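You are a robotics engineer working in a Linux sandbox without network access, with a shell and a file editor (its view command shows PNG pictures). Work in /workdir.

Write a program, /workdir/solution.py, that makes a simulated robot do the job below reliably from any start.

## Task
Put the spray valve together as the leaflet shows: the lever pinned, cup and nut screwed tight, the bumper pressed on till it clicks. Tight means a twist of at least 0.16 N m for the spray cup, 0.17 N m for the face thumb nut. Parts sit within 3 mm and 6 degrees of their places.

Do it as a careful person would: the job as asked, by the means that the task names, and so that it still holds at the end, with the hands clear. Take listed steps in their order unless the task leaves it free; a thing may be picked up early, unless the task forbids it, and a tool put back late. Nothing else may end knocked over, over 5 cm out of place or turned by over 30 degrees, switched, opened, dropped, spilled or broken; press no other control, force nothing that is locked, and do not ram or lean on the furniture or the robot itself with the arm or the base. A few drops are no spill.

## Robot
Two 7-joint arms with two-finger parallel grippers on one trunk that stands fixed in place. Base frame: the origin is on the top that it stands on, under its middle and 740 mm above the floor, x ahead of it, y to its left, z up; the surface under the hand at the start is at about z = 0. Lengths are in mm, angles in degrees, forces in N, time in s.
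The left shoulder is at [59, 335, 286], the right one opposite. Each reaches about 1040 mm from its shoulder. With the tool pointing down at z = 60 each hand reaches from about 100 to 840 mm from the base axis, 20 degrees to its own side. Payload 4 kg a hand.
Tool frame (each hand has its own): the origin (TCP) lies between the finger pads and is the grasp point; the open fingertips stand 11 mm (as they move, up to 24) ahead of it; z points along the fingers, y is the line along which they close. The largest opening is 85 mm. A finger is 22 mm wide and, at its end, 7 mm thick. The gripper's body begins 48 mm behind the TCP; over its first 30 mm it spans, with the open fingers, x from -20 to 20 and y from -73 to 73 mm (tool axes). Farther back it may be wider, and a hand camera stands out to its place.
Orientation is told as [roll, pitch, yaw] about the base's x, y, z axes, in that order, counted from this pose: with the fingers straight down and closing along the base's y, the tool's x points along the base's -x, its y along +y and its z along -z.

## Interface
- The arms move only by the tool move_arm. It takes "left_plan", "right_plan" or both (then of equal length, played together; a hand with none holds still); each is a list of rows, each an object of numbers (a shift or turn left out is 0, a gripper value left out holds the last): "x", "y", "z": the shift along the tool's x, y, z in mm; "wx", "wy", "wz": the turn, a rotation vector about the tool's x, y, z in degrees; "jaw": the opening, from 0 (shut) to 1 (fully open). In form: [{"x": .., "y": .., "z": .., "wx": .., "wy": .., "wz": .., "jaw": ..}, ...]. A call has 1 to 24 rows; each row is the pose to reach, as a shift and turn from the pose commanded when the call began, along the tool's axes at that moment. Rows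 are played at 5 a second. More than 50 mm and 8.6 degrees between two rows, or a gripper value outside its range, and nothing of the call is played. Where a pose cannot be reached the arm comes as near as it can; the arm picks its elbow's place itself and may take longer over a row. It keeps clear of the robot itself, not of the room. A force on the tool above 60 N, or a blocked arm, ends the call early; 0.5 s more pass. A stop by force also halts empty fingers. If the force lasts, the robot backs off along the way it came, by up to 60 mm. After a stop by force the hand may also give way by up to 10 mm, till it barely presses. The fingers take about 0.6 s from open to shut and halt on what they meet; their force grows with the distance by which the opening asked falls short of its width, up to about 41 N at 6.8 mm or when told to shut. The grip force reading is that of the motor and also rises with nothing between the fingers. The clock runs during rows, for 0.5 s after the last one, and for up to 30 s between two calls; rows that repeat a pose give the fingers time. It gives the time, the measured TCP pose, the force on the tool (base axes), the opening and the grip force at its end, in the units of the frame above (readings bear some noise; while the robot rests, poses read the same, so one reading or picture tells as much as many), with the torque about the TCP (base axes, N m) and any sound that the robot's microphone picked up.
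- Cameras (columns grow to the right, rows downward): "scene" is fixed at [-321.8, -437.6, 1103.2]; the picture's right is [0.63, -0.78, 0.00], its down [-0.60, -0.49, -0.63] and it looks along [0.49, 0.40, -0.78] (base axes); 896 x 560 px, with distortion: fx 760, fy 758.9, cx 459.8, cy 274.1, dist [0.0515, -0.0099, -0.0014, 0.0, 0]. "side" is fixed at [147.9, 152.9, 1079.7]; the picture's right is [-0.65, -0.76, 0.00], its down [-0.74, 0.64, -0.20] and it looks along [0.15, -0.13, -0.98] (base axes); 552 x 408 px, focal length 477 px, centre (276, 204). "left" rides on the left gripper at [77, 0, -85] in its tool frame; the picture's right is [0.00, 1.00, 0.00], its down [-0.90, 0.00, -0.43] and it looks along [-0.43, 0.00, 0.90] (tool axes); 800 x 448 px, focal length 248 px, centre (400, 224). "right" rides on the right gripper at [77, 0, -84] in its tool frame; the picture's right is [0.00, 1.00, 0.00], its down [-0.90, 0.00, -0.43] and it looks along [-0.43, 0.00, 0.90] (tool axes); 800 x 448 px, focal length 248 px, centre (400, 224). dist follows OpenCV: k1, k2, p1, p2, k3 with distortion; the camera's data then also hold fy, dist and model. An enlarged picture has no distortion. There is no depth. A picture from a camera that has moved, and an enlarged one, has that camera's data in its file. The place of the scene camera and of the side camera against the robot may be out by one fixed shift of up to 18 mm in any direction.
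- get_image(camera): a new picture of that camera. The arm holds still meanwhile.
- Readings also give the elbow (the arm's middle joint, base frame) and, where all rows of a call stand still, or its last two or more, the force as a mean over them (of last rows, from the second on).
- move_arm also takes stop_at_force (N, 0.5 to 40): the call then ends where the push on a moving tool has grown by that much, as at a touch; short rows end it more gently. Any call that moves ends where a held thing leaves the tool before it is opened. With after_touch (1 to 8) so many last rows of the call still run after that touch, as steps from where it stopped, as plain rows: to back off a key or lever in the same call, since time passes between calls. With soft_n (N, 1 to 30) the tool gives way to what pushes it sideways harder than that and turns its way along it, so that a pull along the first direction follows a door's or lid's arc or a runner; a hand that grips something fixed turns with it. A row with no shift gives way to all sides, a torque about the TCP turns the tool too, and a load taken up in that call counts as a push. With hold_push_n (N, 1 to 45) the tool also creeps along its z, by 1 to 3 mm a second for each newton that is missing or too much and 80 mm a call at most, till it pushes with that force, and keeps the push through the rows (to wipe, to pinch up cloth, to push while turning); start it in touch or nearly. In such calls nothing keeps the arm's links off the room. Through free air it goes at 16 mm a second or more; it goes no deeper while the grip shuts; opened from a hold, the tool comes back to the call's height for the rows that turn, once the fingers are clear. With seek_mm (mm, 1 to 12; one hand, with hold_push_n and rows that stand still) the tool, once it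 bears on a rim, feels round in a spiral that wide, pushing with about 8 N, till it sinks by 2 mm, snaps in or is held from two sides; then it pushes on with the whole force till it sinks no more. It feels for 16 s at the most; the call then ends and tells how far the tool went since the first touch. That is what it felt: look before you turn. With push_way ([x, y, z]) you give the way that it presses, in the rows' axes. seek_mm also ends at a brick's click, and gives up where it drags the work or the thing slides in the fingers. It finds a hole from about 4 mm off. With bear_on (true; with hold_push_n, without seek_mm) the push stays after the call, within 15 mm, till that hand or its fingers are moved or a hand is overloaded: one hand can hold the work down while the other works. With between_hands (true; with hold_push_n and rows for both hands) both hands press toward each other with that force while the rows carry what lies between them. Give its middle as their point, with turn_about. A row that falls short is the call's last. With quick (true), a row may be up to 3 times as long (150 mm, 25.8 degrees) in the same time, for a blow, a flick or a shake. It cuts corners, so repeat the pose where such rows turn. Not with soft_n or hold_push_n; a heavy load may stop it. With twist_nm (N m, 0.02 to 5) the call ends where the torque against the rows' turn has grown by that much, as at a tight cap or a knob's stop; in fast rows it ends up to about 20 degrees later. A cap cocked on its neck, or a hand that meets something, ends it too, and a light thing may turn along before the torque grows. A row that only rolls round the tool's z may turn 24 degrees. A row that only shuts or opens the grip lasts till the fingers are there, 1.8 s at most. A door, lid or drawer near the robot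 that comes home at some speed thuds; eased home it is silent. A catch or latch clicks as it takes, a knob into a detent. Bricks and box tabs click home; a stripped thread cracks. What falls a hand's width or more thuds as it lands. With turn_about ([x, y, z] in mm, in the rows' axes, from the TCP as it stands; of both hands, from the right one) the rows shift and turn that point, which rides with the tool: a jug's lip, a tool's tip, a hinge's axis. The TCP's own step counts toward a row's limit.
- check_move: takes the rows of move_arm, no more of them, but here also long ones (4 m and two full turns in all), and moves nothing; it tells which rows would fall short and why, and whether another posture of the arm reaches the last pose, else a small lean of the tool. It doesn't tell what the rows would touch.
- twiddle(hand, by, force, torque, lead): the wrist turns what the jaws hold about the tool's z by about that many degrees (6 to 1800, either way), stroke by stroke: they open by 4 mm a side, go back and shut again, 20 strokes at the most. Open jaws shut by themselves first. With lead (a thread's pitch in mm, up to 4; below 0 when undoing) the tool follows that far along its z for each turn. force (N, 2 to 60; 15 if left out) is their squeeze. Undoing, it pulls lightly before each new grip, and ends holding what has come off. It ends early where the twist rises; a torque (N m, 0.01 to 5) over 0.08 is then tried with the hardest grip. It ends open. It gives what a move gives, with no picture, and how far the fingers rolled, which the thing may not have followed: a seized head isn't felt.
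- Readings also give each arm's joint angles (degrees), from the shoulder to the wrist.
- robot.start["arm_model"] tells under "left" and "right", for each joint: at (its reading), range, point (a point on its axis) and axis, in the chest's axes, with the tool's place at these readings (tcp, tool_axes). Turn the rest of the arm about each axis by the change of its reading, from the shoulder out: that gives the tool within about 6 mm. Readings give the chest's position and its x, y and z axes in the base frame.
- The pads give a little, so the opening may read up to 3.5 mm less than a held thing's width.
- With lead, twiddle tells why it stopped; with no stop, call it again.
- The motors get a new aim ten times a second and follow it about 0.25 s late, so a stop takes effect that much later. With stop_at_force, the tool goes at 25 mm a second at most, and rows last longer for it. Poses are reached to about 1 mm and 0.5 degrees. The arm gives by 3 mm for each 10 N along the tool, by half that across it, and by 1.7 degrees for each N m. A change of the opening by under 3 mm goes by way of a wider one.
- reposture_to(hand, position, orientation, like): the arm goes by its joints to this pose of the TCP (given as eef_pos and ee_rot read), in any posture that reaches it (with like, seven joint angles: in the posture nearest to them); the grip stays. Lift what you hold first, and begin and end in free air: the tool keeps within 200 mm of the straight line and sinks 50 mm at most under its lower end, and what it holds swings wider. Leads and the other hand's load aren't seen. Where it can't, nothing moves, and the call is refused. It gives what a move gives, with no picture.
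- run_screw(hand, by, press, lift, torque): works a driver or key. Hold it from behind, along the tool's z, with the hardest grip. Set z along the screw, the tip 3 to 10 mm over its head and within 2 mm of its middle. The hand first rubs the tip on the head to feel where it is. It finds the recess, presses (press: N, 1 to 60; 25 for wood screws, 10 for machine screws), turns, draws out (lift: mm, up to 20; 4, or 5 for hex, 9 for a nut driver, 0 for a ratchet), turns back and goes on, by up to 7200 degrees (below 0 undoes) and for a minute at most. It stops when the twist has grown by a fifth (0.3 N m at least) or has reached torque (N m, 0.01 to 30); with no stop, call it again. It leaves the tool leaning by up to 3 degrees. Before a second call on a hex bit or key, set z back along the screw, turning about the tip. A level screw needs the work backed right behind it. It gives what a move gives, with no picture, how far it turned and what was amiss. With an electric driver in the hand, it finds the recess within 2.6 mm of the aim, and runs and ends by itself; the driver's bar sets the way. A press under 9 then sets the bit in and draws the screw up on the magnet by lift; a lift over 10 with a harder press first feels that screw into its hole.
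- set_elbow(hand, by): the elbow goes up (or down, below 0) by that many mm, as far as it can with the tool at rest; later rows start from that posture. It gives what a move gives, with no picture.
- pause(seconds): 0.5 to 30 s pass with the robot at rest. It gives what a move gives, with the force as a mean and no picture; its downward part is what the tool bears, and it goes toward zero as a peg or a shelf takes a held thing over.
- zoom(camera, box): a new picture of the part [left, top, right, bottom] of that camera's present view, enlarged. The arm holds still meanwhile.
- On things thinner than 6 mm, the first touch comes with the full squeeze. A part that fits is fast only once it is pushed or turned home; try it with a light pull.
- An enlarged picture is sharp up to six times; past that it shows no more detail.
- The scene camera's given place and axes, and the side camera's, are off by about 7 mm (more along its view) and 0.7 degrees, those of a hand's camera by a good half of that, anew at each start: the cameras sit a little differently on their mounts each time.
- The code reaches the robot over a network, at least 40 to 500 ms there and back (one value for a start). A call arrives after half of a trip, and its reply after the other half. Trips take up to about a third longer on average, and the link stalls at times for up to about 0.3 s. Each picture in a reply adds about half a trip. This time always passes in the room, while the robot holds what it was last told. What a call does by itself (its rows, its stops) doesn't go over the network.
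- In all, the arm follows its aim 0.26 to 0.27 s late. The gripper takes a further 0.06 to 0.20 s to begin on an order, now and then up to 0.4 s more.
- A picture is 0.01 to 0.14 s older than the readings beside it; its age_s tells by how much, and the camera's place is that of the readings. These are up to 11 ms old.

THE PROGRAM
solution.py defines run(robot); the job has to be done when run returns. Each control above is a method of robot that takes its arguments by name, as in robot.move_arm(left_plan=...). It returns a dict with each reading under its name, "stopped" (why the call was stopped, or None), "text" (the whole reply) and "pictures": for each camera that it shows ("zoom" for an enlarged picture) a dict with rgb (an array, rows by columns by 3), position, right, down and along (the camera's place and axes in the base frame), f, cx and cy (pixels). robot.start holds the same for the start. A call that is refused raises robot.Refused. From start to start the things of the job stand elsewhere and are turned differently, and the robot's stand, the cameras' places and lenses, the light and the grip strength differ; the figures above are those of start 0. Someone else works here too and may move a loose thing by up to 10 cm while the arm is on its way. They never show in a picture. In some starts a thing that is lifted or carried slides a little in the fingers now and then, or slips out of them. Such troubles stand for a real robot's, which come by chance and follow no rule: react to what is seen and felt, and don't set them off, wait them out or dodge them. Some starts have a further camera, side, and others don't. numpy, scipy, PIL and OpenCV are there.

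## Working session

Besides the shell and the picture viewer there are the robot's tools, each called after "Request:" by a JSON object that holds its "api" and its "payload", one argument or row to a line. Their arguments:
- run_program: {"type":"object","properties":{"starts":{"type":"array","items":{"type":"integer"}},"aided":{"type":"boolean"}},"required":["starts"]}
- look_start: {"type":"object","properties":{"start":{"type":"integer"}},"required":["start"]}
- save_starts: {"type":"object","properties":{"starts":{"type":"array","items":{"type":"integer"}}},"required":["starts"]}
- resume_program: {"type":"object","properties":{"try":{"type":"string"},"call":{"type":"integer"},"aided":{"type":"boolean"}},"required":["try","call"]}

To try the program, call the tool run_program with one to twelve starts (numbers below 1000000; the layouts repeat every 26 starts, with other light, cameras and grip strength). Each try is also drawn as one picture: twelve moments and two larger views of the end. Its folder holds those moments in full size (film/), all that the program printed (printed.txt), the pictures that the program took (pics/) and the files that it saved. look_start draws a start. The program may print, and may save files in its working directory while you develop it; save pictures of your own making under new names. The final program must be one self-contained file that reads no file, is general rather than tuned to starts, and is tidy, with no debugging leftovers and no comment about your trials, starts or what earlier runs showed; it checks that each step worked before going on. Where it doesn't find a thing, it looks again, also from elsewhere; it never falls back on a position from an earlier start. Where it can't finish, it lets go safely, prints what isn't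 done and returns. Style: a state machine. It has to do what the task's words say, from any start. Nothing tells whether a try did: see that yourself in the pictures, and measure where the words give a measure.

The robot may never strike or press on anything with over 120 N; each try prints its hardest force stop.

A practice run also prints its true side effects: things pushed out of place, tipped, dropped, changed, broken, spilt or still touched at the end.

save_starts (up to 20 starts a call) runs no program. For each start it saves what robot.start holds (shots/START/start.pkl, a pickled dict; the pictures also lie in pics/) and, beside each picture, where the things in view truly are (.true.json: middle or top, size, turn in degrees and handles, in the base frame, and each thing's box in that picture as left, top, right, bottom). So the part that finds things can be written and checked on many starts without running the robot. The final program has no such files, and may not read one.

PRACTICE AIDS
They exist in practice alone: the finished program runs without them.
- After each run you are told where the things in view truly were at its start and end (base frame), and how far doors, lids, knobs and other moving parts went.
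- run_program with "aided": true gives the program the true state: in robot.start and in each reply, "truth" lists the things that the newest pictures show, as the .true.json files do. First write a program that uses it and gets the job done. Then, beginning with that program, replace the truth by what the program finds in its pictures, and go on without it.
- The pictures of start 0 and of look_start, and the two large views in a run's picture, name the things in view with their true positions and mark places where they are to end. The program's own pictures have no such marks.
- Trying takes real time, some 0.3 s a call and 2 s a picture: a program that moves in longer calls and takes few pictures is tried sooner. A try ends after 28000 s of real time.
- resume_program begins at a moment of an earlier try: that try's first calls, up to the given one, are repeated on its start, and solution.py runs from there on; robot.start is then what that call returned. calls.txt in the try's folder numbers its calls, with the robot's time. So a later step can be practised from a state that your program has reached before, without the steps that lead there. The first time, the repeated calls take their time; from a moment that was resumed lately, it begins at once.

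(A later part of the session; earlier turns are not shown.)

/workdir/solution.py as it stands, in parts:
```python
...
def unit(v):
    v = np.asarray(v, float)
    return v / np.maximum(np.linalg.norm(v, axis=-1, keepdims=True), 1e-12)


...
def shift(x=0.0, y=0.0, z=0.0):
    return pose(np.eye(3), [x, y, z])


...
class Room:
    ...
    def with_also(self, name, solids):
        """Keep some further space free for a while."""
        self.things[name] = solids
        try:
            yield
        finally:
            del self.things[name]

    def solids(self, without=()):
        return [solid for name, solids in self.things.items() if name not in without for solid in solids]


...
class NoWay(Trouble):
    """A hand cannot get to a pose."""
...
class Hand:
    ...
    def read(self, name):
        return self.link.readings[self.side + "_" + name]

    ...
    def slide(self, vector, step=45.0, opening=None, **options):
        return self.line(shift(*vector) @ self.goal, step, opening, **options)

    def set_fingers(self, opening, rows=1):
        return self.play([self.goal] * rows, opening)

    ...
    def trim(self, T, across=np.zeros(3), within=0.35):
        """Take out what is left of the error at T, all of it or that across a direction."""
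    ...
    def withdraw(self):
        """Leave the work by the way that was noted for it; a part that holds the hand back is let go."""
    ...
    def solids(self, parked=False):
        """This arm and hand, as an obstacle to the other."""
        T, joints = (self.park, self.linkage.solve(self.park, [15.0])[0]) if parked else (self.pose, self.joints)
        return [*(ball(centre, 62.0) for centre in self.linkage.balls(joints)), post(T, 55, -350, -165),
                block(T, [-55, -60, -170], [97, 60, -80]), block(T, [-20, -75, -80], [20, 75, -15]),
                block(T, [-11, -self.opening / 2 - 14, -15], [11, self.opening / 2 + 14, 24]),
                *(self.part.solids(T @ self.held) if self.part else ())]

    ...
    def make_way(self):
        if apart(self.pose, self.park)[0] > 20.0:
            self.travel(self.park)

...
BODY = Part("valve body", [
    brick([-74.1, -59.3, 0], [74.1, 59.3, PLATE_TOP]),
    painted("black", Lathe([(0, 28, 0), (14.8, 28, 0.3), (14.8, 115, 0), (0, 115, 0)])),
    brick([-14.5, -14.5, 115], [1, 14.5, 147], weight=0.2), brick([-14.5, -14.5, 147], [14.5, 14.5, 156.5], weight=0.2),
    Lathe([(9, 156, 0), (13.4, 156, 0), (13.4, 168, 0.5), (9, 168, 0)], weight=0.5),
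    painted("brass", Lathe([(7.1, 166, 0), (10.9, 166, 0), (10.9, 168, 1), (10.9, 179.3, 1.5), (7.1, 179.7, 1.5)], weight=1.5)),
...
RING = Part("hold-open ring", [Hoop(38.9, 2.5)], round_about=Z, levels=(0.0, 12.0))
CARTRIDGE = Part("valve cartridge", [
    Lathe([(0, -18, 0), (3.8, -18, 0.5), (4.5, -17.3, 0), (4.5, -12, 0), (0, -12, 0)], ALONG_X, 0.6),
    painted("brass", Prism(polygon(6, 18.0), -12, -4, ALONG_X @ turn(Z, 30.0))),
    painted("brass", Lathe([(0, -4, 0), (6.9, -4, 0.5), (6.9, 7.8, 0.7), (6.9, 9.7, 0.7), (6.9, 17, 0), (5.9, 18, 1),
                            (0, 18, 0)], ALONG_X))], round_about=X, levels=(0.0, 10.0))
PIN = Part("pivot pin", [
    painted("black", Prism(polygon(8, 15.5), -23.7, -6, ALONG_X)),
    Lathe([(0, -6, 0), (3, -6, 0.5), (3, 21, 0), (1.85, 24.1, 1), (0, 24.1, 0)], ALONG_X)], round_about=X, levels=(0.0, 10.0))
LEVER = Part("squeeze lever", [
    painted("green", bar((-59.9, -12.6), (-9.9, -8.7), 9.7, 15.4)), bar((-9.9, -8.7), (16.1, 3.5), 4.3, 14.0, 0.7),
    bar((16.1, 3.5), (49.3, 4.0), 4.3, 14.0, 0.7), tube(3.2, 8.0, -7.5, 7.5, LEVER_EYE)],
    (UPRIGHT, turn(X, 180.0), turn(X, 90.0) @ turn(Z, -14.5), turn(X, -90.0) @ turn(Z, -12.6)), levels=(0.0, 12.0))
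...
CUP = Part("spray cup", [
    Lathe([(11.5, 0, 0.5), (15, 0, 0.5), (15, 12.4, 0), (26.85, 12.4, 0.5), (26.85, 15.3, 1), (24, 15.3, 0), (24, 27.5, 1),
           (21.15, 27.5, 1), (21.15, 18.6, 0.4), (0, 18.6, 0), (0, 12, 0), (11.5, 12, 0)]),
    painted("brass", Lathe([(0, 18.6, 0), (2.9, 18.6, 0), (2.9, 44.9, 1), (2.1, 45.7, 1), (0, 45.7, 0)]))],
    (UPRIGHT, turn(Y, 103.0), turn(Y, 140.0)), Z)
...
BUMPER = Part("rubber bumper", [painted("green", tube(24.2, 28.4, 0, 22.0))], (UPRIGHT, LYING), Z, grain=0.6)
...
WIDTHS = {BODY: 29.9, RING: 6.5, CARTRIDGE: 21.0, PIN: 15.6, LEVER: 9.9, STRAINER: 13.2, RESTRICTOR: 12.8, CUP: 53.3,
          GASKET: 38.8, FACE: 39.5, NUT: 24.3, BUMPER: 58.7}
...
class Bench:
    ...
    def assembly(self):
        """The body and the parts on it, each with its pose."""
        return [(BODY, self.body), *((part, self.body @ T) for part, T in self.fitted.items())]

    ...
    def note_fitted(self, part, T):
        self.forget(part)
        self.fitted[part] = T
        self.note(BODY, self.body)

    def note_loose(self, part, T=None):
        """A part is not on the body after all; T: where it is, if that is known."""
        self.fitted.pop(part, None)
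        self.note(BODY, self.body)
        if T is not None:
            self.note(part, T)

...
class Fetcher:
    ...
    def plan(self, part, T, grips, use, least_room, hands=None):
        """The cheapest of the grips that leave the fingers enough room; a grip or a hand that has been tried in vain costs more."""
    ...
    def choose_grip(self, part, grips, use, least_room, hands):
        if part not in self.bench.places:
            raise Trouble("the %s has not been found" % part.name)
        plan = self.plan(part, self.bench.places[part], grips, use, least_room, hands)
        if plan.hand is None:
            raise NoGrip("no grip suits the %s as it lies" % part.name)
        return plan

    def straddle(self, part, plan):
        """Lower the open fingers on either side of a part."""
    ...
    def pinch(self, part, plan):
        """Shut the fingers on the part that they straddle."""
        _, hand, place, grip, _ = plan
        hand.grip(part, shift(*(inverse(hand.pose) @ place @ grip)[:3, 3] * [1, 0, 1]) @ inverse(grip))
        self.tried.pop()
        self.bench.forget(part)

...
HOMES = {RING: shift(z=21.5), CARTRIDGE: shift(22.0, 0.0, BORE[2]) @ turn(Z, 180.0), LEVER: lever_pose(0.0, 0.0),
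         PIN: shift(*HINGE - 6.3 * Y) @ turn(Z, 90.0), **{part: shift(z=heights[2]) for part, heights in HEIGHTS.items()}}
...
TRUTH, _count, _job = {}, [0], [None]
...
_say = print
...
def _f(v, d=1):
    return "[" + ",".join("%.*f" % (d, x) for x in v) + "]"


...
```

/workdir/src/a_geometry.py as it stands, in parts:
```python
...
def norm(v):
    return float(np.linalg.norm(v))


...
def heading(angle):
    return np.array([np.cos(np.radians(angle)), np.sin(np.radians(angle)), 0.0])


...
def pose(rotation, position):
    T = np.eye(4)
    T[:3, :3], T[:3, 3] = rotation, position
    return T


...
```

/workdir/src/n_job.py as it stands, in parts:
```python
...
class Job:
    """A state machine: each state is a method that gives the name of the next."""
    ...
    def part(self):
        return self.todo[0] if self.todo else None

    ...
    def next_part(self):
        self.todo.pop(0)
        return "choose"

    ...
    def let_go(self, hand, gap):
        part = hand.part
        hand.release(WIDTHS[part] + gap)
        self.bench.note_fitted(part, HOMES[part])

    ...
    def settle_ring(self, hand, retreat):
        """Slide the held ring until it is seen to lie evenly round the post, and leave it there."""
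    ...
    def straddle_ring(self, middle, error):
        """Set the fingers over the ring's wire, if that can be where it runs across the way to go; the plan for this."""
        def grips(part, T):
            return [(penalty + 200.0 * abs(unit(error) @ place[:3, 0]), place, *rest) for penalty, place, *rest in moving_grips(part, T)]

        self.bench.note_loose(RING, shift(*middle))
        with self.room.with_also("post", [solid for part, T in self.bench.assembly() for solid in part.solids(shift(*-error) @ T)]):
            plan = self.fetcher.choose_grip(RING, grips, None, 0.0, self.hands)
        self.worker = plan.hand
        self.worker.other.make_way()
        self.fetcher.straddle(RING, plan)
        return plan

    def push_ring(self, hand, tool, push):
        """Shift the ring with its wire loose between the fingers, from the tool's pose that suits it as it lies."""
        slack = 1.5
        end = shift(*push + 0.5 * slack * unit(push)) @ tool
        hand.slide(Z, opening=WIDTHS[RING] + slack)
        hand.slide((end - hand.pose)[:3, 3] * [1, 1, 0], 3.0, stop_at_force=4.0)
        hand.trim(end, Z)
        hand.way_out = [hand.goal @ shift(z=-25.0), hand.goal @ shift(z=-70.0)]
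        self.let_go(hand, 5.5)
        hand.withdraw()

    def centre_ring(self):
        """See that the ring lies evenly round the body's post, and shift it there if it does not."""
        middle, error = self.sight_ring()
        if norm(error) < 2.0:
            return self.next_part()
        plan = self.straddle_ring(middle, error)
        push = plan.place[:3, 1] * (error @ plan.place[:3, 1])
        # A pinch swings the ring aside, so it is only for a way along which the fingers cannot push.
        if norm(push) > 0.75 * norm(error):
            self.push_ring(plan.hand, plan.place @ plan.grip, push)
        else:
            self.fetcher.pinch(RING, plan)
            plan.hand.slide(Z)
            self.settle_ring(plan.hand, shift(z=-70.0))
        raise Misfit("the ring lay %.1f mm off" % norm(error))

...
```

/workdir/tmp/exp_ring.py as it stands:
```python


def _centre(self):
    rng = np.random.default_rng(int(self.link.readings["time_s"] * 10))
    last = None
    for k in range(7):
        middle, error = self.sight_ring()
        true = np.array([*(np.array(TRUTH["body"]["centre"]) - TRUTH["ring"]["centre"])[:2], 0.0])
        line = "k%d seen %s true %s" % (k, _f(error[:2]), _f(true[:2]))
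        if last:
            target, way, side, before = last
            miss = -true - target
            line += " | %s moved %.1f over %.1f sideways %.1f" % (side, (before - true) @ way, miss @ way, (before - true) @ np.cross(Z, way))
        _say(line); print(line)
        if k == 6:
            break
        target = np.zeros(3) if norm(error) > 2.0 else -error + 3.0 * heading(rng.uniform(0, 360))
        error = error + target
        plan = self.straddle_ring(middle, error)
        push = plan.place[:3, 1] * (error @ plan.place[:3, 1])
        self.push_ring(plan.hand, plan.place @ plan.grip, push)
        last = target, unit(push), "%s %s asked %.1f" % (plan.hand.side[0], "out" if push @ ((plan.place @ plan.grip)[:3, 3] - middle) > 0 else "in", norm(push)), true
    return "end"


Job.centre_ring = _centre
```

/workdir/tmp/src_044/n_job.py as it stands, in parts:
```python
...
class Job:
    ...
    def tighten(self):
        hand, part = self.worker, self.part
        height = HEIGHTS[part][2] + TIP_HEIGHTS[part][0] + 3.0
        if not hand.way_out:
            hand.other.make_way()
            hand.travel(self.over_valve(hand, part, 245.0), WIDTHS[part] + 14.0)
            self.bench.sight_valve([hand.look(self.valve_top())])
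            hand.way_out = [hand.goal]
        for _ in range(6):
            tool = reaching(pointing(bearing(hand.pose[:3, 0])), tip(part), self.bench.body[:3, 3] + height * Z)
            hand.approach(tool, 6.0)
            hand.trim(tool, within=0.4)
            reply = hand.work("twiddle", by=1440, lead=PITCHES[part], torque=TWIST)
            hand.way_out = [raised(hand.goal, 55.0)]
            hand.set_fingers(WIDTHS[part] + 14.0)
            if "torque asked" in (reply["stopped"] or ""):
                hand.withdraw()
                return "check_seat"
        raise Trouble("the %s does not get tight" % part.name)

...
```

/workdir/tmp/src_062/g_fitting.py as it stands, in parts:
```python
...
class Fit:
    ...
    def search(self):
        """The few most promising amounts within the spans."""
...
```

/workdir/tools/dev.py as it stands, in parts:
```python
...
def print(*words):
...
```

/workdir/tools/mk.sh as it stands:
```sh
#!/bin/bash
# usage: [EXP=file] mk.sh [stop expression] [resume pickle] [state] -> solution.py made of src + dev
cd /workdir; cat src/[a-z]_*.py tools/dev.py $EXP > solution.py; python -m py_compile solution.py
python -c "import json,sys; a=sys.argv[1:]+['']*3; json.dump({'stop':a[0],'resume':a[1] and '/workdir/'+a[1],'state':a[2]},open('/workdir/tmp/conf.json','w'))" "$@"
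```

```bash
cd /workdir && for d in runs/064_start22 runs/064_start63; do echo "== $d"; awk '/^k0/{f=1} f' $d/log.txt | cut -c1-330 | head -n 14; done; for d in runs/064_*; do echo "== $d"; tac $d/log.txt | awk '{print} /^k0/{exit}' | tac | grep " rp \|REFUSED" | cut -c1-150; done; cat src/b_kinematics.py
```

```text
== runs/064_start22
k0 seen [0.5,1.3] true [0.0,1.0]
  PLAN hold-open ring right cost=175 cam=170 open=14 tcp=[326.7,-19.7,43.1] (0.2s)
#94 rp l  p=[359.8,490.7,375.1] r=[-0,0,-180] F=[-0.7,-0.6,0.3] w=12.2 q=[38,5,74,92,-5,86,36] t=158 (3s)
#95 rp r  p=[336.0,-21.9,68.4] r=[-0,55,-12] F=[11.4,-4.1,-3.5] w=85.2 q=[17,64,-18,75,-18,86,146] t=164 (7s)
In centre_ring: the right arm was stopped on its way
STATE recover hold-open ring call=95 t=164 real=299 
#96 rp r  p=[360.8,-489.5,376.7] r=[0,0,-180] F=[-0.2,0.0,0.1] w=85.2 q=[37,6,73,92,-5,87,36] t=170 (8s)
STATE survey hold-open ring call=96 t=170 real=306 
#97 rp l  p=[300.0,230.7,469.8] r=[0,0,0] F=[-0.2,0.4,0.1] w=12.2 q=[81,-12,44,84,8,105,145] t=177 (5s)
#98 get_image left
#99 zoom left
#100 zoom left
#101 zoom left
#102 zoom left
== runs/064_start63
k0 seen [1.3,2.0] true [0.0,2.0]
  PLAN hold-open ring right cost=261 cam=120 open=14 tcp=[381.2,65.2,40.4] (0.4s)
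#85 rp l  p=[359.1,490.4,375.3] r=[0,0,180] F=[0.1,0.6,0.3] w=12.0 q=[-24,3,5,90,-0,86,29] t=149 (3s)
#86 rp r  p=[386.9,58.8,65.3] r=[0,65,-60] F=[4.9,-13.5,0.2] w=57.5 q=[6,63,-18,96,-56,60,150] t=156 (5s)
In centre_ring: the right arm was stopped on its way
STATE recover hold-open ring call=86 t=156 real=291 
#87 rp r  p=[359.7,-488.5,376.0] r=[-0,0,180] F=[0.1,0.0,0.1] w=55.2 q=[38,5,74,92,-5,87,36] t=162 (7s)
STATE survey hold-open ring call=87 t=162 real=298 
#88 rp l  p=[299.2,230.5,469.7] r=[0,0,0] F=[0.7,-0.7,0.3] w=12.0 q=[80,-11,44,84,8,105,145] t=169 (6s)
#89 get_image left
#90 zoom left
#91 zoom left
#92 zoom left
#93 zoom left
== runs/064_start1016
#123 rp l  p=[209.8,12.1,100.0] r=[3,56,-53] F=[-0.4,-0.2,0.4] w=12.1 q=[38,75,-56,68,27,111,140] t=202 (6s)
#124 rp l  p=[183.6,120.0,69.6] r=[-0,55,-80] F=[-0.6,0.0,0.7] w=12.1 q=[41,69,-50,96,34,96,149] t=204 (3s)
== runs/064_start22
#117 rp r  p=[360.8,-490.2,376.1] r=[-0,0,-180] F=[0.3,0.1,-0.3] w=85.2 q=[38,6,74,92,-6,87,37] t=214 (3s)
#118 rp l  p=[156.3,190.1,459.7] r=[-0,0,-83] F=[-0.9,-0.8,-0.4] w=12.2 q=[52,-18,-1,93,-1,106,-151] t=226 (10s)
#119 rp l  p=[268.4,-32.5,87.5] r=[-0,65,-100] F=[1.2,0.0,-0.6] w=12.2 q=[82,74,16,53,14,112,-150] t=231 (5s)
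#120 rp l  p=[276.5,12.7,66.1] r=[-0,65,-100] F=[-0.3,0.7,-0.2] w=12.2 q=[82,72,16,65,14,102,-152] t=232 (2s)
== runs/064_start300010
#106 rp l  p=[327.6,125.5,324.2] r=[0,65,30] F=[0.3,-0.4,0.0] w=12.1 q=[-24,51,-60,85,-15,97,115] t=251 (8s)
#107 rp l  p=[256.9,84.3,66.2] r=[-0,65,30] F=[0.4,0.2,-0.6] w=12.1 q=[-21,80,-58,102,10,63,116] t=254 (3s)
== runs/064_start63
#105 rp r  p=[156.1,-189.9,460.8] r=[-0,0,-169] F=[0.2,0.0,0.3] w=55.2 q=[53,-18,-1,93,-0,106,-43] t=205 (3s)
#106 rp r  p=[331.6,26.3,66.0] r=[0,65,-30] F=[-3.9,-4.3,1.7] w=56.8 q=[-5,83,-59,79,4,71,114] t=213 (10s)
== runs/064_start66
#88 rp l  p=[360.2,491.3,375.7] r=[0,-0,-180] F=[0.2,0.4,-1.4] w=11.8 q=[-87,13,-72,88,12,88,14] t=169 (4s)
#89 rp r  p=[200.9,-31.5,420.2] r=[0,0,116] F=[-0.6,0.1,-1.1] w=54.9 q=[3,11,-75,82,11,95,-141] t=180 (10s)
#90 rp r  p=[292.9,29.6,112.6] r=[1,65,-79] F=[-0.2,0.3,0.1] w=54.9 q=[-20,67,-51,134,-109,20,-157] t=186 (8s)
#91 rp r  p=[276.5,126.1,65.6] r=[-1,65,-80] F=[1.5,-6.2,0.9] w=58.1 q=[1,73,-46,127,-131,29,-141] t=189 (3s)
== runs/064_start70
#88 rp l  p=[335.6,78.8,384.6] r=[0,0,112] F=[-0.2,0.5,0.1] w=12.0 q=[38,8,-5,84,0,88,26] t=147 (3s)
#89 rp l  p=[296.7,17.8,86.6] r=[0,65,-90] F=[0.2,0.7,0.4] w=12.0 q=[75,72,17,60,11,109,-153] t=157 (6s)
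#90 rp l  p=[296.3,63.9,65.9] r=[0,65,-90] F=[0.1,0.6,0.6] w=12.0 q=[75,70,18,71,11,99,-154] t=158 (2s)


# -------------------------------------------------------------- kinematics

class Linkage:
    """One arm as a ball joint, an elbow and a ball joint: near enough to plan with."""

    def __init__(self, model, chest, side):
        points = np.array(model["point"], float) + chest
        self.shoulder = np.array([points[0, 0], points[0, 1], points[1, 2]])
        self.upper = norm(points[3] - points[1])
        self.fore = norm(points[5] - points[3])
        self.hand = norm(np.array(model["tcp"]) + chest - points[5])
        self.limits = np.array(model["range"], float)
        self.out = 1.0 if side == "left" else -1.0
        self.signs = np.array([-self.out, 1, self.out, 1, self.out, 1, self.out])
        self.rest = self.solve(placed(turn(Z, 180.0) @ DOWN, self.shoulder + [330.0, 30.0 * self.out, 90.0]), [15.0])[0]

    def forward(self, joints):
        """The tool's pose, the elbow and the wrist."""
        q = np.asarray(joints, float) * self.signs
        A = shift(*self.shoulder) @ turn(Z, q[0]) @ turn(Y, q[1]) @ turn(Z, q[2]) @ shift(z=self.upper)
        B = A @ turn(Y, q[3]) @ shift(z=self.fore)
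        T = B @ turn(Z, q[4]) @ turn(Y, q[5]) @ turn(Z, q[6] + 180.0) @ shift(z=self.hand)
        return T, A[:3, 3], B[:3, 3]

    def solve(self, T, swivels):
        """Joints for a tool pose, a row for each angle by which the elbow is swung outward; none out of reach."""
        reach = T[:3, 3] - self.hand * T[:3, 2] - self.shoulder
        length = norm(reach)
        if not abs(self.upper - self.fore) + 1.0 < length < self.upper + self.fore - 1.0:
            return np.zeros((0, 7))
        along, angles = reach / length, np.radians(-self.out * np.array(swivels, float))[:, None]
        top = unit(Z - along * along[2])
        side = np.cross(along, top)
        up, hinge = np.cos(angles) * top + np.sin(angles) * side, np.sin(angles) * top - np.cos(angles) * side
        foot = (self.upper ** 2 - self.fore ** 2 + length ** 2) / (2 * length)
        height = np.sqrt(self.upper ** 2 - foot ** 2)
        upper = np.stack([height * along - foot * up, self.upper * hinge, foot * along + height * up], 2) / self.upper
        fore = np.stack([-height * along - (length - foot) * up, self.fore * hinge, (length - foot) * along - height * up], 1)
        wrist = fore @ T[:3, :3] * [-1.0, -1.0, 1.0] / self.fore
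        bend = np.degrees(np.arctan2(height, foot) + np.arctan2(height, length - foot))
        joints = np.column_stack([*self.euler(upper), np.full(len(up), bend), *self.euler(wrist)]) * self.signs
        behind = upper[:, :2, 2] @ reach[:2] < 0
        return wrap(np.where(behind[:, None], joints * [1, -1, 1, 1, 1, 1, 1] + [180, 0, 180, 0, 0, 0, 0], joints))

    @staticmethod
    def euler(R):
        return np.degrees([np.arctan2(R[:, 1, 2], R[:, 0, 2]), np.arccos(np.clip(R[:, 2, 2], -1, 1)),
                           np.arctan2(R[:, 2, 1], -R[:, 2, 0])])

    def margin(self, joints):
        """Degrees to the nearest end of a joint's range, or to a straight wrist or elbow."""
        straight = np.abs(joints[..., [3, 5]]) - [14.0, 10.0]
        return np.concatenate([joints - self.limits[:, 0], self.limits[:, 1] - joints, straight], -1).min(-1)

    def posture(self, T, start):
        """The handiest posture for a tool pose, elbow up and a little out, coming from start; None out of reach."""
        swivels = np.array([15, 0, 30, 45, -15, 60])
        choices = self.solve(T, swivels)
        if not len(choices):
            return None
        efforts = np.abs(choices - start).max(1) + 0.2 * np.linalg.norm(choices - start, axis=1)
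        margins = self.margin(choices)
        return choices[np.argmin(efforts + 7.0 * np.maximum(20.0 - margins, 0.0) + 400.0 * (margins < 3.0) + 0.6 * np.abs(swivels - 15))]

    def sweep(self, A, start, B, goal):
        """The tool's poses and the joints from A to B while the joints go straight from start to goal."""
        count = int(max(np.abs(goal - start).max() / 9.0, np.abs(goal - start)[:4].max() / 2.5)) + 2
        shares = np.linspace(0, 1, count)
        joints = [start + s * (goal - start) for s in shares]
        poses = [self.forward(q)[0] for q in joints]
        first, last = A[:3, 3] - poses[0][:3, 3], B[:3, 3] - poses[-1][:3, 3]
        return [shift(*(1 - s) * first + s * last) @ P for s, P in zip(shares, poses)], joints

    def balls(self, joints):
        """Points along the upper arm and the forearm."""
        _, elbow, wrist = self.forward(joints)
        return np.vstack([np.linspace(self.shoulder, elbow, 8)[2:], np.linspace(elbow, wrist, 7)])
```

```bash
cd /workdir && python - <<'E'
p='src/n_job.py'; s=open(p).read()
s=s.replace('''        self.worker.other.make_way()
        self.fetcher.straddle(RING, plan)
''','''        self.worker.other.make_way()
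        self.worker.set_fingers(plan.opening)
        self.fetcher.straddle(RING, plan)
''')
old=s[s.index('        slack = 1.5\n'):s.index('    def centre_ring')]
new='''        hand.slide(Z, opening=WIDTHS[RING] + 4.0)
        end = shift(*push + 0.5 * (hand.opening - WIDTHS[RING]) * unit(push)) @ tool
        hand.slide((end - hand.pose)[:3, 3] * [1, 1, 0], 3.0, stop_at_force=4.0)
        hand.trim(end, Z, 0.7)
        hand.way_out = [shift(*-2.0 * unit(push)) @ hand.goal @ shift(z=-back) for back in (0.0, 25.0, 70.0)]
        self.bench.note_fitted(RING, HOMES[RING])
        hand.withdraw()

'''
s=s.replace(old,new)
open(p,'w').write(s)
p='tmp/exp_ring.py'; s=open(p).read()
s=s.replace('''line = "k%d seen %s true %s" % (k, _f(error[:2]), _f(true[:2]))''','''line = "k%d seen %s true %s yaw %d" % (k, _f(error[:2]), _f(true[:2], 0), TRUTH["ring"]["yaw"])''')
s=s.replace("range(7)","range(6)").replace("k == 6","k == 5")
open(p,'w').write(s)
E
EXP=tmp/exp_ring.py bash tools/mk.sh; grep -n "def push_ring" -A12 solution.py
```

```text
2412:    def push_ring(self, hand, tool, push):
2413-        """Shift the ring with its wire loose between the fingers, from the tool's pose that suits it as it lies."""
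2414-        hand.slide(Z, opening=WIDTHS[RING] + 4.0)
2415-        end = shift(*push + 0.5 * (hand.opening - WIDTHS[RING]) * unit(push)) @ tool
2416-        hand.slide((end - hand.pose)[:3, 3] * [1, 1, 0], 3.0, stop_at_force=4.0)
2417-        hand.trim(end, Z, 0.7)
2418-        hand.way_out = [shift(*-2.0 * unit(push)) @ hand.goal @ shift(z=-back) for back in (0.0, 25.0, 70.0)]
2419-        self.bench.note_fitted(RING, HOMES[RING])
2420-        hand.withdraw()
2421-
2422-    def centre_ring(self):
2423-        """See that the ring lies evenly round the body's post, and shift it there if it does not."""
2424-        middle, error = self.sight_ring()
```

Request:
{"api": "run_program", "payload": {
  "starts": [70,66,63,22,1016],
  "aided": true
}}

```text
start 70: the program ran to its end; ended at 337 s after 182 calls; force stops 0; side effects: none; picture: runs/065_start70/film.png
truly, at the start (base frame, mm): spray valve body middle [317.0, 113.0, 90.0], turned 73.0 degrees; hold-open ring middle [415.0, 430.0, 15.0], turned -95.0 degrees; valve cartridge middle [284.0, 324.0, 19.0], turned -5.0 degrees; squeeze lever middle [358.0, -179.0, 20.0], turned -90.0 degrees; pivot pin middle [301.0, 430.0, 18.0], turned -95.0 degrees; mesh strainer middle [496.0, 478.0, 11.0], turned -79.0 degrees; flow restrictor middle [601.0, 304.0, 5.0], turned 70.0 degrees; face gasket middle [380.0, -290.0, 15.0], turned -90.0 degrees; spray face middle [471.0, -35.0, 6.0], turned -80.0 degrees; spray cup middle [245.0, -331.0, 27.0], turned -158.0 degrees; face thumb nut middle [330.0, -271.0, 12.0], turned 66.0 degrees; rubber bumper middle [514.0, 83.0, 11.0], turned 41.0 degrees; grey parts tray middle [390.0, -235.0, 7.0], turned -90.0 degrees; spray valve leaflet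 middle [675.0, 60.0, 133.0], turned -90.0 degrees
truly, at the end (base frame, mm): spray valve body middle [338.0, 79.0, 90.0], turned 0.0 degrees; hold-open ring middle [337.0, 79.0, 22.0], turned -119.0 degrees; valve cartridge middle [284.0, 324.0, 19.0], turned -5.0 degrees; squeeze lever middle [358.0, -179.0, 20.0], turned -90.0 degrees; pivot pin middle [301.0, 430.0, 18.0], turned -95.0 degrees; mesh strainer middle [496.0, 478.0, 11.0], turned -79.0 degrees; flow restrictor middle [601.0, 304.0, 5.0], turned 70.0 degrees; face gasket middle [380.0, -290.0, 15.0], turned -90.0 degrees; spray face middle [471.0, -35.0, 6.0], turned -80.0 degrees; spray cup middle [245.0, -331.0, 27.0], turned -158.0 degrees; face thumb nut middle [330.0, -271.0, 12.0], turned 66.0 degrees; rubber bumper middle [514.0, 83.0, 11.0], turned 41.0 degrees; spray valve leaflet middle [675.0, 60.0, 133.0], turned -90.0 degrees; grey parts tray middle [380.0, 373.0, 9.0], turned -95.0 degrees; grey parts tray middle [390.0, -235.0, 7.0], turned -90.0 degrees
truly, parts that move: brown carton right wall turns from 90 (shut) to 0 (open) degrees: 2 at the start, 2 to 2 on the way, 2 at the end
k0 seen [1.1,1.6] true [1,1] yaw -120
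k1 seen [-2.1,-1.2] true [-2,-1] yaw -119 | r out asked 2.9 moved 3.6 over 1.2 sideways 0.2
k2 seen [-0.7,0.2] true [-1,0] yaw -119 | r in asked 2.4 moved 1.3 over -0.9 sideways 0.6
k3 seen [1.7,-1.8] true [2,-2] yaw -119 | l in asked 3.0 moved 3.6 over 0.5 sideways -0.2
k4 seen [1.4,-2.0] true [1,-1] yaw -119 | l in asked 2.4 moved 1.4 over -1.4 sideways 0.4
k5 seen [1.5,1.2] true [1,0] yaw -119 | l in asked 2.3 moved 1.0 over -0.2 sideways -0.2
Not done: hold-open ring, valve cartridge, pivot pin, squeez

start 66: the program ran to its end; ended at 600 s after 274 calls; force stops 0; side effects: none; picture: runs/065_start66/film.png
truly, at the start (base frame, mm): spray valve body middle [190.0, 94.0, 90.0], turned -50.0 degrees; hold-open ring middle [320.0, 415.0, 15.0], turned -90.0 degrees; valve cartridge middle [199.0, 298.0, 19.0], turned 0.0 degrees; squeeze lever middle [257.0, -179.0, 20.0], turned -90.0 degrees; pivot pin middle [206.0, 405.0, 18.0], turned -90.0 degrees; mesh strainer middle [326.0, 26.0, 7.0], turned 32.0 degrees; flow restrictor middle [181.0, 542.0, 5.0], turned 170.0 degrees; face gasket middle [280.0, -290.0, 15.0], turned -90.0 degrees; spray face middle [199.0, -63.0, 6.0], turned 65.0 degrees; spray cup middle [76.0, -88.0, 23.0], turned 30.0 degrees; face thumb nut middle [175.0, -298.0, 12.0], turned -24.0 degrees; rubber bumper middle [386.0, 170.0, 11.0], turned 61.0 degrees; spray valve leaflet middle [575.0, 60.0, 133.0], turned -90.0 degrees; grey parts tray middle [290.0, 355.0, 9.0], turned -90.0 degrees; grey parts tray middle [290.0, -235.0, 7.0], turned -90.0 degrees; red tape gun middle [199.0, 760.0, 29.0], turned 0.0 degrees
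truly, at the end (base frame, mm): spray valve body middle [238.0, 139.0, 90.0], turned 0.0 degrees; hold-open ring middle [238.0, 142.0, 22.0], turned 123.0 degrees; valve cartridge middle [199.0, 297.0, 19.0], turned 0.0 degrees; squeeze lever middle [257.0, -179.0, 20.0], turned -90.0 degrees; pivot pin middle [206.0, 405.0, 18.0], turned -90.0 degrees; mesh strainer middle [326.0, 26.0, 7.0], turned 32.0 degrees; flow restrictor middle [181.0, 542.0, 5.0], turned 170.0 degrees; face gasket middle [280.0, -290.0, 15.0], turned -90.0 degrees; spray face middle [199.0, -63.0, 6.0], turned 65.0 degrees; spray cup middle [76.0, -88.0, 23.0], turned 30.0 degrees; face thumb nut middle [175.0, -298.0, 12.0], turned -24.0 degrees; rubber bumper middle [386.0, 170.0, 11.0], turned 61.0 degrees; grey parts tray middle [290.0, 355.0, 9.0], turned -90.0 degrees; spray valve leaflet middle [575.0, 60.0, 133.0], turned -90.0 degrees
k0 seen [1.7,1.0] true [1,0] yaw 124
k1 seen [2.3,-0.4] true [2,-1] yaw 124 | l out asked 1.8 moved 1.4 over 0.0 sideways 0.4
k2 seen [0.7,-0.3] true [0,-1] yaw 124 | l in asked 2.3 moved 2.0 over -0.2 sideways 0.3
k3 seen [-1.8,-2.1] true [-2,-2] yaw 125 | r out asked 3.0 moved 2.2 over 0.2 sideways -0.1
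k4 seen [0.4,-1.5] true [0,-2] yaw 125 | l in asked 2.4 moved 1.9 over -0.7 sideways -0.7
k0 seen [0.3,-1.6] true [0,-2] yaw 125
k1 seen [-2.8,-0.4] true [-3,-1] yaw 124 | l out asked 3.0 moved 3.0 over 0.3 sideways -1.0
k2 seen [-0.2,0.1] true [-1,-1] yaw 124 | r in asked 2.9 moved 2.0 over -1.2 sideways -0.3
k3 seen [0.9,2.9] true [1,2] yaw 124 | l out asked 2.0 moved 3.6 over 0.3 sideways -0.2
k4 seen [0.5,-0.5] true [0,-1] yaw 124 | r in asked 3.0 moved 3.1 over 1.0 sideways -0.5
k5 seen [0.7,-1.9] true [0,-3] yaw 123 | l out asked 3.0 moved 1.9 over -0.8 sideways -0.7
Not done: hold-open ring, valve cartridge, pivot pin, squeez

start 63: the program ran to its end; ended at 442 s after 213 calls; force stops 0; side effects: none; picture: runs/065_start63/film.png
truly, at the start (base frame, mm): spray valve body middle [309.0, 59.0, 90.0], turned 101.0 degrees; hold-open ring middle [420.0, 415.0, 15.0], turned -90.0 degrees; valve cartridge middle [299.0, 298.0, 19.0], turned 0.0 degrees; squeeze lever middle [361.0, -161.0, 20.0], turned -90.0 degrees; pivot pin middle [306.0, 405.0, 18.0], turned -90.0 degrees; mesh strainer middle [291.0, 237.0, 11.0], turned -147.0 degrees; flow restrictor middle [109.0, 220.0, 5.0], turned 71.0 degrees; face gasket middle [384.0, -272.0, 15.0], turned -90.0 degrees; spray face middle [531.0, -235.0, 10.0], turned -40.0 degrees; spray cup middle [208.0, -95.0, 24.0], turned -167.0 degrees; face thumb nut middle [456.0, -142.0, 12.0], turned 71.0 degrees; rubber bumper middle [502.0, 79.0, 11.0], turned 115.0 degrees; grey parts tray middle [394.0, -217.0, 7.0], turned -90.0 degrees; grey parts tray middle [390.0, 355.0, 9.0], turned -90.0 degrees; spray valve leaflet middle [675.0, 60.0, 133.0], turned -90.0 degrees
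truly, at the end (base frame, mm): spray valve body middle [340.0, 62.0, 90.0], turned 3.0 degrees; hold-open ring middle [338.0, 62.0, 22.0], turned -122.0 degrees; valve cartridge middle [299.0, 297.0, 19.0], turned 0.0 degrees; squeeze lever middle [361.0, -161.0, 20.0], turned -90.0 degrees; pivot pin middle [306.0, 405.0, 18.0], turned -90.0 degrees; mesh strainer middle [291.0, 237.0, 11.0], turned -147.0 degrees; flow restrictor middle [109.0, 220.0, 5.0], turned 71.0 degrees; face gasket middle [384.0, -272.0, 15.0], turned -90.0 degrees; spray face middle [531.0, -235.0, 10.0], turned -40.0 degrees; spray cup middle [208.0, -95.0, 24.0], turned -167.0 degrees; face thumb nut middle [456.0, -142.0, 12.0], turned 71.0 degrees; rubber bumper middle [502.0, 79.0, 11.0], turned 115.0 degrees; spray valve leaflet middle [675.0, 60.0, 133.0], turned -90.0 degrees; grey parts tray middle [394.0, -217.0, 7.0], turned -90.0 degrees; grey parts tray middle [390.0, 355.0, 9.0], turned -90.0 degrees; red tape gun middle [299.0, 760.0, 29.0], turned 0.0 degrees
k0 seen [0.4,1.9] true [0,2] yaw -122
k1 seen [1.5,3.8] true [1,4] yaw -122 | r out asked 3.0 moved 2.2 over -0.9 sideways 0.1
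k0 seen [1.5,4.4] true [1,4] yaw -122
k1 seen [-1.9,2.5] true [-2,3] yaw -122 | r out asked 3.5 moved 3.1 over 0.2 sideways -0.6
k2 seen [-0.7,2.4] true [-1,2] yaw -122 | l in asked 2.9 moved 1.4 over -1.9 sideways -0.4
k3 seen [0.2,-0.2] true [0,-1] yaw -122 | l out asked 2.4 moved 3.1 over 0.9 sideways -0.6
k4 seen [-0.1,-0.8] true [-1,-1] yaw -122 | l in asked 2.4 moved 0.9 over -1.6 sideways 0.3
k5 seen [2.4,-0.4] true [2,0] yaw -122 | r out asked 3.0 moved 3.0 over -0.9 sideways 1.0
Not done: hold-open ring, valve cartridge, pivot pin, squeez

start 22: the program ran to its end; ended at 361 s after 178 calls; force stops 0; side effects: none; picture: runs/065_start22/film.png
truly, at the start (base frame, mm): spray valve body middle [333.0, -25.0, 90.0], turned -71.0 degrees; hold-open ring middle [408.0, 301.0, 15.0], turned -94.0 degrees; valve cartridge middle [279.0, 193.0, 19.0], turned -4.0 degrees; squeeze lever middle [358.0, -279.0, 20.0], turned -90.0 degrees; pivot pin middle [293.0, 299.0, 18.0], turned -94.0 degrees; mesh strainer middle [278.0, 364.0, 11.0], turned -125.0 degrees; flow restrictor middle [231.0, 315.0, 9.0], turned -88.0 degrees; face gasket middle [380.0, -390.0, 15.0], turned -90.0 degrees; spray face middle [386.0, -159.0, 6.0], turned 119.0 degrees; spray cup middle [196.0, -177.0, 23.0], turned -38.0 degrees; face thumb nut middle [307.0, -149.0, 8.0], turned 43.0 degrees; rubber bumper middle [463.0, 20.0, 11.0], turned 86.0 degrees; grey parts tray middle [390.0, -335.0, 7.0], turned -90.0 degrees; grey parts tray middle [373.0, 243.0, 9.0], turned -94.0 degrees; spray valve leaflet middle [675.0, -40.0, 133.0], turned -90.0 degrees
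truly, at the end (base frame, mm): spray valve body middle [320.0, 21.0, 90.0], turned 0.0 degrees; hold-open ring middle [321.0, 19.0, 22.0], turned -128.0 degrees; valve cartridge middle [279.0, 192.0, 19.0], turned -4.0 degrees; squeeze lever middle [358.0, -279.0, 20.0], turned -90.0 degrees; pivot pin middle [293.0, 299.0, 18.0], turned -94.0 degrees; mesh strainer middle [278.0, 364.0, 11.0], turned -125.0 degrees; flow restrictor middle [231.0, 315.0, 9.0], turned -88.0 degrees; face gasket middle [380.0, -390.0, 15.0], turned -90.0 degrees; spray face middle [386.0, -159.0, 6.0], turned 119.0 degrees; spray cup middle [196.0, -177.0, 23.0], turned -38.0 degrees; face thumb nut middle [307.0, -149.0, 8.0], turned 43.0 degrees; rubber bumper middle [463.0, 20.0, 11.0], turned 86.0 degrees; grey parts tray middle [373.0, 243.0, 9.0], turned -94.0 degrees; spray valve leaflet middle [675.0, -40.0, 133.0], turned -90.0 degrees; grey parts tray middle [390.0, -335.0, 7.0], turned -90.0 degrees
k0 seen [0.5,1.8] true [0,1] yaw -128
k1 seen [2.6,1.1] true [2,1] yaw -128 | l in asked 2.8 moved 1.9 over -1.2 sideways 0.7
k2 seen [-1.3,-0.1] true [-2,0] yaw -128 | r out asked 2.8 moved 4.1 over 1.9 sideways -0.4
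k3 seen [-3.5,-0.3] true [-4,-1] yaw -128 | r out asked 3.0 moved 2.2 over -0.4 sideways -0.5
k4 seen [0.6,-0.9] true [0,-1] yaw -127 | l in asked 3.5 moved 4.0 over 0.0 sideways 0.0
k5 seen [-0.5,2.3] true [-1,2] yaw -128 | l in asked 3.0 moved 3.2 over 0.3 sideways -0.1
Not done: hold-open ring, valve cartridge, pivot pin, squeez

start 1016: the program ran to its end; ended at 400 s after 198 calls; force stops 0; side effects: none; picture: runs/065_start1016/film.png
truly, at the start (base frame, mm): spray valve body middle [215.0, 94.0, 90.0], turned -95.0 degrees; hold-open ring middle [320.0, 415.0, 15.0], turned -90.0 degrees; valve cartridge middle [199.0, 298.0, 19.0], turned 0.0 degrees; squeeze lever middle [257.0, -179.0, 20.0], turned -90.0 degrees; pivot pin middle [206.0, 405.0, 18.0], turned -90.0 degrees; mesh strainer middle [-5.0, 287.0, 7.0], turned 33.0 degrees; flow restrictor middle [363.0, 256.0, 9.0], turned -132.0 degrees; face gasket middle [280.0, -290.0, 15.0], turned -90.0 degrees; spray face middle [379.0, 19.0, 6.0], turned -76.0 degrees; spray cup middle [230.0, -68.0, 23.0], turned -164.0 degrees; face thumb nut middle [373.0, -346.0, 12.0], turned 147.0 degrees; rubber bumper middle [363.0, 159.0, 11.0], turned -113.0 degrees; spray valve leaflet middle [573.0, 47.0, 133.0], turned -90.0 degrees; grey parts tray middle [290.0, -235.0, 7.0], turned -90.0 degrees; grey parts tray middle [290.0, 355.0, 9.0], turned -90.0 degrees
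truly, at the end (base frame, mm): spray valve body middle [219.0, 138.0, 90.0], turned 0.0 degrees; hold-open ring middle [220.0, 138.0, 22.0], turned 125.0 degrees; valve cartridge middle [199.0, 297.0, 19.0], turned 0.0 degrees; squeeze lever middle [257.0, -179.0, 20.0], turned -90.0 degrees; pivot pin middle [206.0, 405.0, 18.0], turned -90.0 degrees; mesh strainer middle [-5.0, 287.0, 7.0], turned 33.0 degrees; flow restrictor middle [363.0, 256.0, 9.0], turned -132.0 degrees; face gasket middle [280.0, -290.0, 15.0], turned -90.0 degrees; spray face middle [379.0, 19.0, 6.0], turned -76.0 degrees; spray cup middle [230.0, -68.0, 23.0], turned -164.0 degrees; face thumb nut middle [373.0, -346.0, 12.0], turned 147.0 degrees; rubber bumper middle [363.0, 159.0, 11.0], turned -113.0 degrees; grey parts tray middle [290.0, 355.0, 9.0], turned -90.0 degrees; spray valve leaflet middle [573.0, 47.0, 133.0], turned -90.0 degrees
k0 seen [1.8,1.3] true [1,1] yaw 124
k1 seen [-0.1,0.8] true [-1,0] yaw 124 | l out asked 2.1 moved 2.2 over 0.9 sideways 0.3
k2 seen [-2.3,1.8] true [-3,1] yaw 124 | l out asked 3.0 moved 2.1 over -0.1 sideways -0.6
k3 seen [-1.7,-0.8] true [-2,-1] yaw 124 | l out asked 2.5 moved 2.2 over 0.3 sideways 0.3
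k4 seen [-4.9,-0.3] true [-5,0] yaw 124 | r out asked 2.8 moved 3.0 over 0.5 sideways -1.0
k5 seen [-0.4,1.1] true [-1,0] yaw 125 | r in asked 4.9 moved 3.9 over -1.0 sideways -0.7
Not done: hold-open ring, valve cartridge, pivot pin, squeez
```

```bash
cd /workdir && for d in runs/065_start66 runs/065_start63; do echo "== $d"; grep -B12 -A8 "^In " $d/log.txt | grep -v "zoom\|get_image" | cut -c1-260; done; echo; for d in runs/065_*; do awk '/^k0/{f=1} f' $d/log.txt | python -c "
import sys,re,numpy as np
for l in sys.stdin:
    m=re.search(r'F=(\[.*?\])',l)
    if m and np.linalg.norm(eval(m[1]))>3.6: print('$d'[-6:],l[:130].rstrip())
"; done; grep -h "SEE ring.*sp=\[2,2" runs/065*/log.txt | grep -o "merit=[0-9.]*" | sort | head -4
```

```text
== runs/065_start66
  SEE ring [150] sp=[20,20,0,0,0,0] sup=0.73 merit=0.73 moved=[-0.3,1.6,0.0]/[-0.0,-0.0,-0.0] err=[-0.3,-0.8,-0.5] tilt=0 (0.1s)
  SEE body [150] sp=[4,4,0,0,0,2] sup=0.65 merit=0.65 moved=[0.3,-0.5,0.0]/[0.0,0.0,0.7] err=[0.2,-0.9,0.0] tilt=0 dyaw=0.1 (0.1s)
#151 rp l  p=[237.8,137.9,274.3] r=[0,-0,80] F=[-0.2,-0.8,1.1] w=10.8 q=[-37,20,-104,115,21,72,25] t=323 (5s)
  SEE ring [152] sp=[20,20,0,0,0,0] sup=0.62 merit=0.62 moved=[-0.0,2.0,-0.0]/[0.0,0.0,0.0] err=[-0.0,-0.4,-0.5] tilt=0 (0.1s)
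  SEE body [152] sp=[4,4,0,0,0,2] sup=0.71 merit=0.71 moved=[0.2,1.1,0.0]/[-0.0,-0.0,0.8] err=[0.2,0.6,0.0] tilt=0 dyaw=0.2 (0.1s)
NOTE ring [ 0.53 -2.09 -0.  ] [ 0.25 -0.94 -0.  ]
k4 seen [0.4,-1.5] true [0,-2] yaw 125 | l in asked 2.4 moved 1.9 over -0.7 sideways -0.7
  PLAN hold-open ring right cost=238 cam=100 open=14 tcp=[202.5,116.5,40.4] (0.5s)
#153 rp l  p=[360.4,490.7,375.8] r=[0,-0,180] F=[-0.3,0.5,0.2] w=10.8 q=[-87,13,-73,88,12,88,14] t=327 (3s)
#154 mv r1  p=[359.3,-489.5,376.0] r=[-0,0,-180] F=[0.3,0.5,-0.3] w=14.5 q=[36,5,71,92,-5,87,36] t=328 (1s)
In centre_ring: the right hand finds no way to its goal
STATE recover hold-open ring call=154 t=328 real=459 
STATE survey hold-open ring call=154 t=328 real=459 
#155 rp l  p=[300.2,230.5,469.9] r=[-0,-0,-0] F=[0.0,0.9,-0.9] w=10.8 q=[22,-6,0,82,-0,104,158] t=338 (7s)
== runs/065_start63
  SEE ring [105] sp=[20,20,0,0,0,0] sup=0.55 merit=0.55 moved=[-0.3,-4.4,-0.0]/[0.0,0.0,0.0] err=[0.8,-0.8,-0.5] tilt=0 (0.1s)
  SEE body [105] sp=[4,4,0,0,0,2] sup=0.55 merit=0.55 moved=[0.9,0.0,0.0]/[0.0,-0.0,-0.1] err=[1.0,-0.4,0.0] tilt=0 dyaw=-0.1 (0.1s)
#106 rp r  p=[339.7,62.8,274.7] r=[-0,-0,-150] F=[0.3,0.0,-0.2] w=10.8 q=[70,26,25,81,-11,76,-15] t=185 (5s)
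  SEE ring [107] sp=[20,20,0,0,0,0] sup=0.78 merit=0.78 moved=[-0.9,-4.4,0.0]/[0.0,-0.0,-0.0] err=[0.2,-0.8,-0.5] tilt=0 (0.1s)
  SEE body [107] sp=[4,4,0,0,0,2] sup=0.80 merit=0.80 moved=[0.9,-1.2,0.0]/[0.0,0.0,0.0] err=[1.0,-1.6,0.0] tilt=0 dyaw=-0.0 (0.1s)
NOTE ring [ 1.16  4.42 -0.  ] [ 1.81  3.2  -0.  ]
k1 seen [1.5,3.8] true [1,4] yaw -122 | r out asked 3.0 moved 2.2 over -0.9 sideways 0.1
  PLAN hold-open ring left cost=246 cam=160 open=14 tcp=[338.9,16.0,43.1] (0.4s)
#108 rp r  p=[360.3,-489.0,376.2] r=[-0,-0,-180] F=[0.3,-0.3,0.3] w=10.8 q=[36,6,72,92,-5,87,36] t=190 (3s)
#109 mv l1  p=[359.9,489.9,375.1] r=[0,0,-180] F=[-0.2,-0.8,-0.3] w=14.1 q=[-20,3,9,91,-1,86,29] t=191 (2s)
In centre_ring: the left hand finds no way to its goal
STATE recover hold-open ring call=109 t=191 real=329 
STATE survey hold-open ring call=109 t=191 real=329 
#110 rp l  p=[299.2,229.5,470.2] r=[0,-0,-0] F=[-0.2,-0.1,-0.3] w=14.1 q=[81,-12,44,84,8,105,145] t=199 (5s)

rt1016 #184 mv r8 stop_at_f=3.0 p=[265.5,127.2,39.0] r=[0,65,-80] F=[0.8,0.2,3.7] w=14.3 q=[12,70,-31,128,-125,44,-150] t=372 (3s)
tart63 #96 mv r8 stop_at_f=3.0 p=[335.1,19.3,39.2] r=[-0,65,-30] F=[-1.9,-0.9,4.2] w=13.7 q=[14,71,-15,78,-35,80,148] t=165 (1s)
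tart63 #134 mv r2 stop_at_f=4.0 p=[386.1,66.1,39.2] r=[0,65,-60] F=[-1.1,-1.3,4.0] w=10.8 q=[6,67,-18,94,-57,58,152] t=247 (2s)
merit=0.29
merit=0.31
merit=0.32
merit=0.36
```

```bash
cd /workdir && head -30 src/a_geometry.py | grep -n import; python - <<'E'
p='src/n_job.py'; s=open(p).read()
old=s[s.index('        self.bench.note_loose(RING, shift(*middle))\n'):s.index('    def push_ring')]
new='''        self.bench.note_loose(RING, shift(*middle))
        for _ in range(4):
            with self.room.with_also("post", [solid for part, T in self.bench.assembly() for solid in part.solids(shift(*-error) @ T)]):
                plan = self.fetcher.choose_grip(RING, grips, None, 0.0, self.hands)
            self.worker = plan.hand
            self.worker.other.make_way()
            self.worker.set_fingers(plan.opening)
            with contextlib.suppress(NoWay):
                self.fetcher.straddle(RING, plan)
                return plan
        raise NoWay("neither hand finds a way to the ring")

'''
s=s.replace(old,new).replace("penalty + 200.0 * abs(unit(error)","penalty + 250.0 * abs(unit(error)")
s=s.replace('''        if norm(error) < 2.0:
            return self.next_part()
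        plan''','''        # While the ring is easy to get at, it is set more exactly than it has to be.
        if norm(error) < (1.7 if PIN not in self.bench.fitted and self.troubles[RING] < 3 else 2.1):
            return self.next_part()
        plan''')
open(p,'w').write(s)
E
cat > tmp/exp_ring2.py <<'E'


_real_centre, _real_init, _real_sight, _round = Job.centre_ring, Job.__init__, Job.sight_ring, [0]


def _init(self, robot):
    _real_init(self, robot)
    self.todo = [BODY, RING, CARTRIDGE, PIN, LEVER, CUP, BUMPER, RING]


def _sight(self):
    middle, error = self.last = _real_sight(self)
    true = (np.array(TRUTH["body"]["centre"]) - TRUTH["ring"]["centre"])[:2]
    line = "k%d/%d seen %s true %s" % (len(self.todo), _round[0], _f(error[:2]), _f(true, 0))
    _say(line); print(line)
    return middle, error


def _centre(self):
    final = len(self.todo) == 1
    state = _real_centre(self)
    if final and _round[0] < 3:
        _round[0] += 1
        self.todo, self.troubles[RING] = [RING], 0
        middle, error = self.last[0], 4.5 * heading(self.link.readings["time_s"] * 997.0)
        plan = self.straddle_ring(middle, error)
        if _round[0] == 1:
            self.push_ring(plan.hand, plan.place @ plan.grip, 4.0 * unit(plan.place[:3, 1] * (error @ plan.place[:3, 1])))
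        else:
            hand = plan.hand
            self.fetcher.pinch(RING, plan)
            hand.slide(Z)
            if _round[0] == 2:
                self.settle_ring(hand, shift(z=-70.0))
            else:
                hand.slide(-3.0 * unit(hand.pose[:3, 2] * [1, 1, 0]), 3.0, stop_at_force=4.0)
                hand.way_out = [hand.goal @ shift(z=-25.0), hand.goal @ shift(z=-70.0)]
                self.let_go(hand, 5.5)
                hand.withdraw()
    return state


Job.centre_ring, Job.__init__, Job.sight_ring = _centre, _init, _sight
E
cat src/[a-z]_*.py | grep -v 'print("NOTE' > solution.py; python tools/lint.py; EXP=tmp/exp_ring2.py bash tools/mk.sh
```

```text
6:import collections
7:import contextlib
8:import copy
9:import functools
10:import itertools
12:import cv2
13:import numpy as np
14:from scipy import ndimage
15:from scipy.sparse import csgraph
16:from scipy.spatial.transform import Rotation
undefined set()
unused defs []
unused names [] unused attrs set() unused imports set()
unknown attrs set()
unused local edges {'eye'}
unused local edges {'eye'}
long lines []
```

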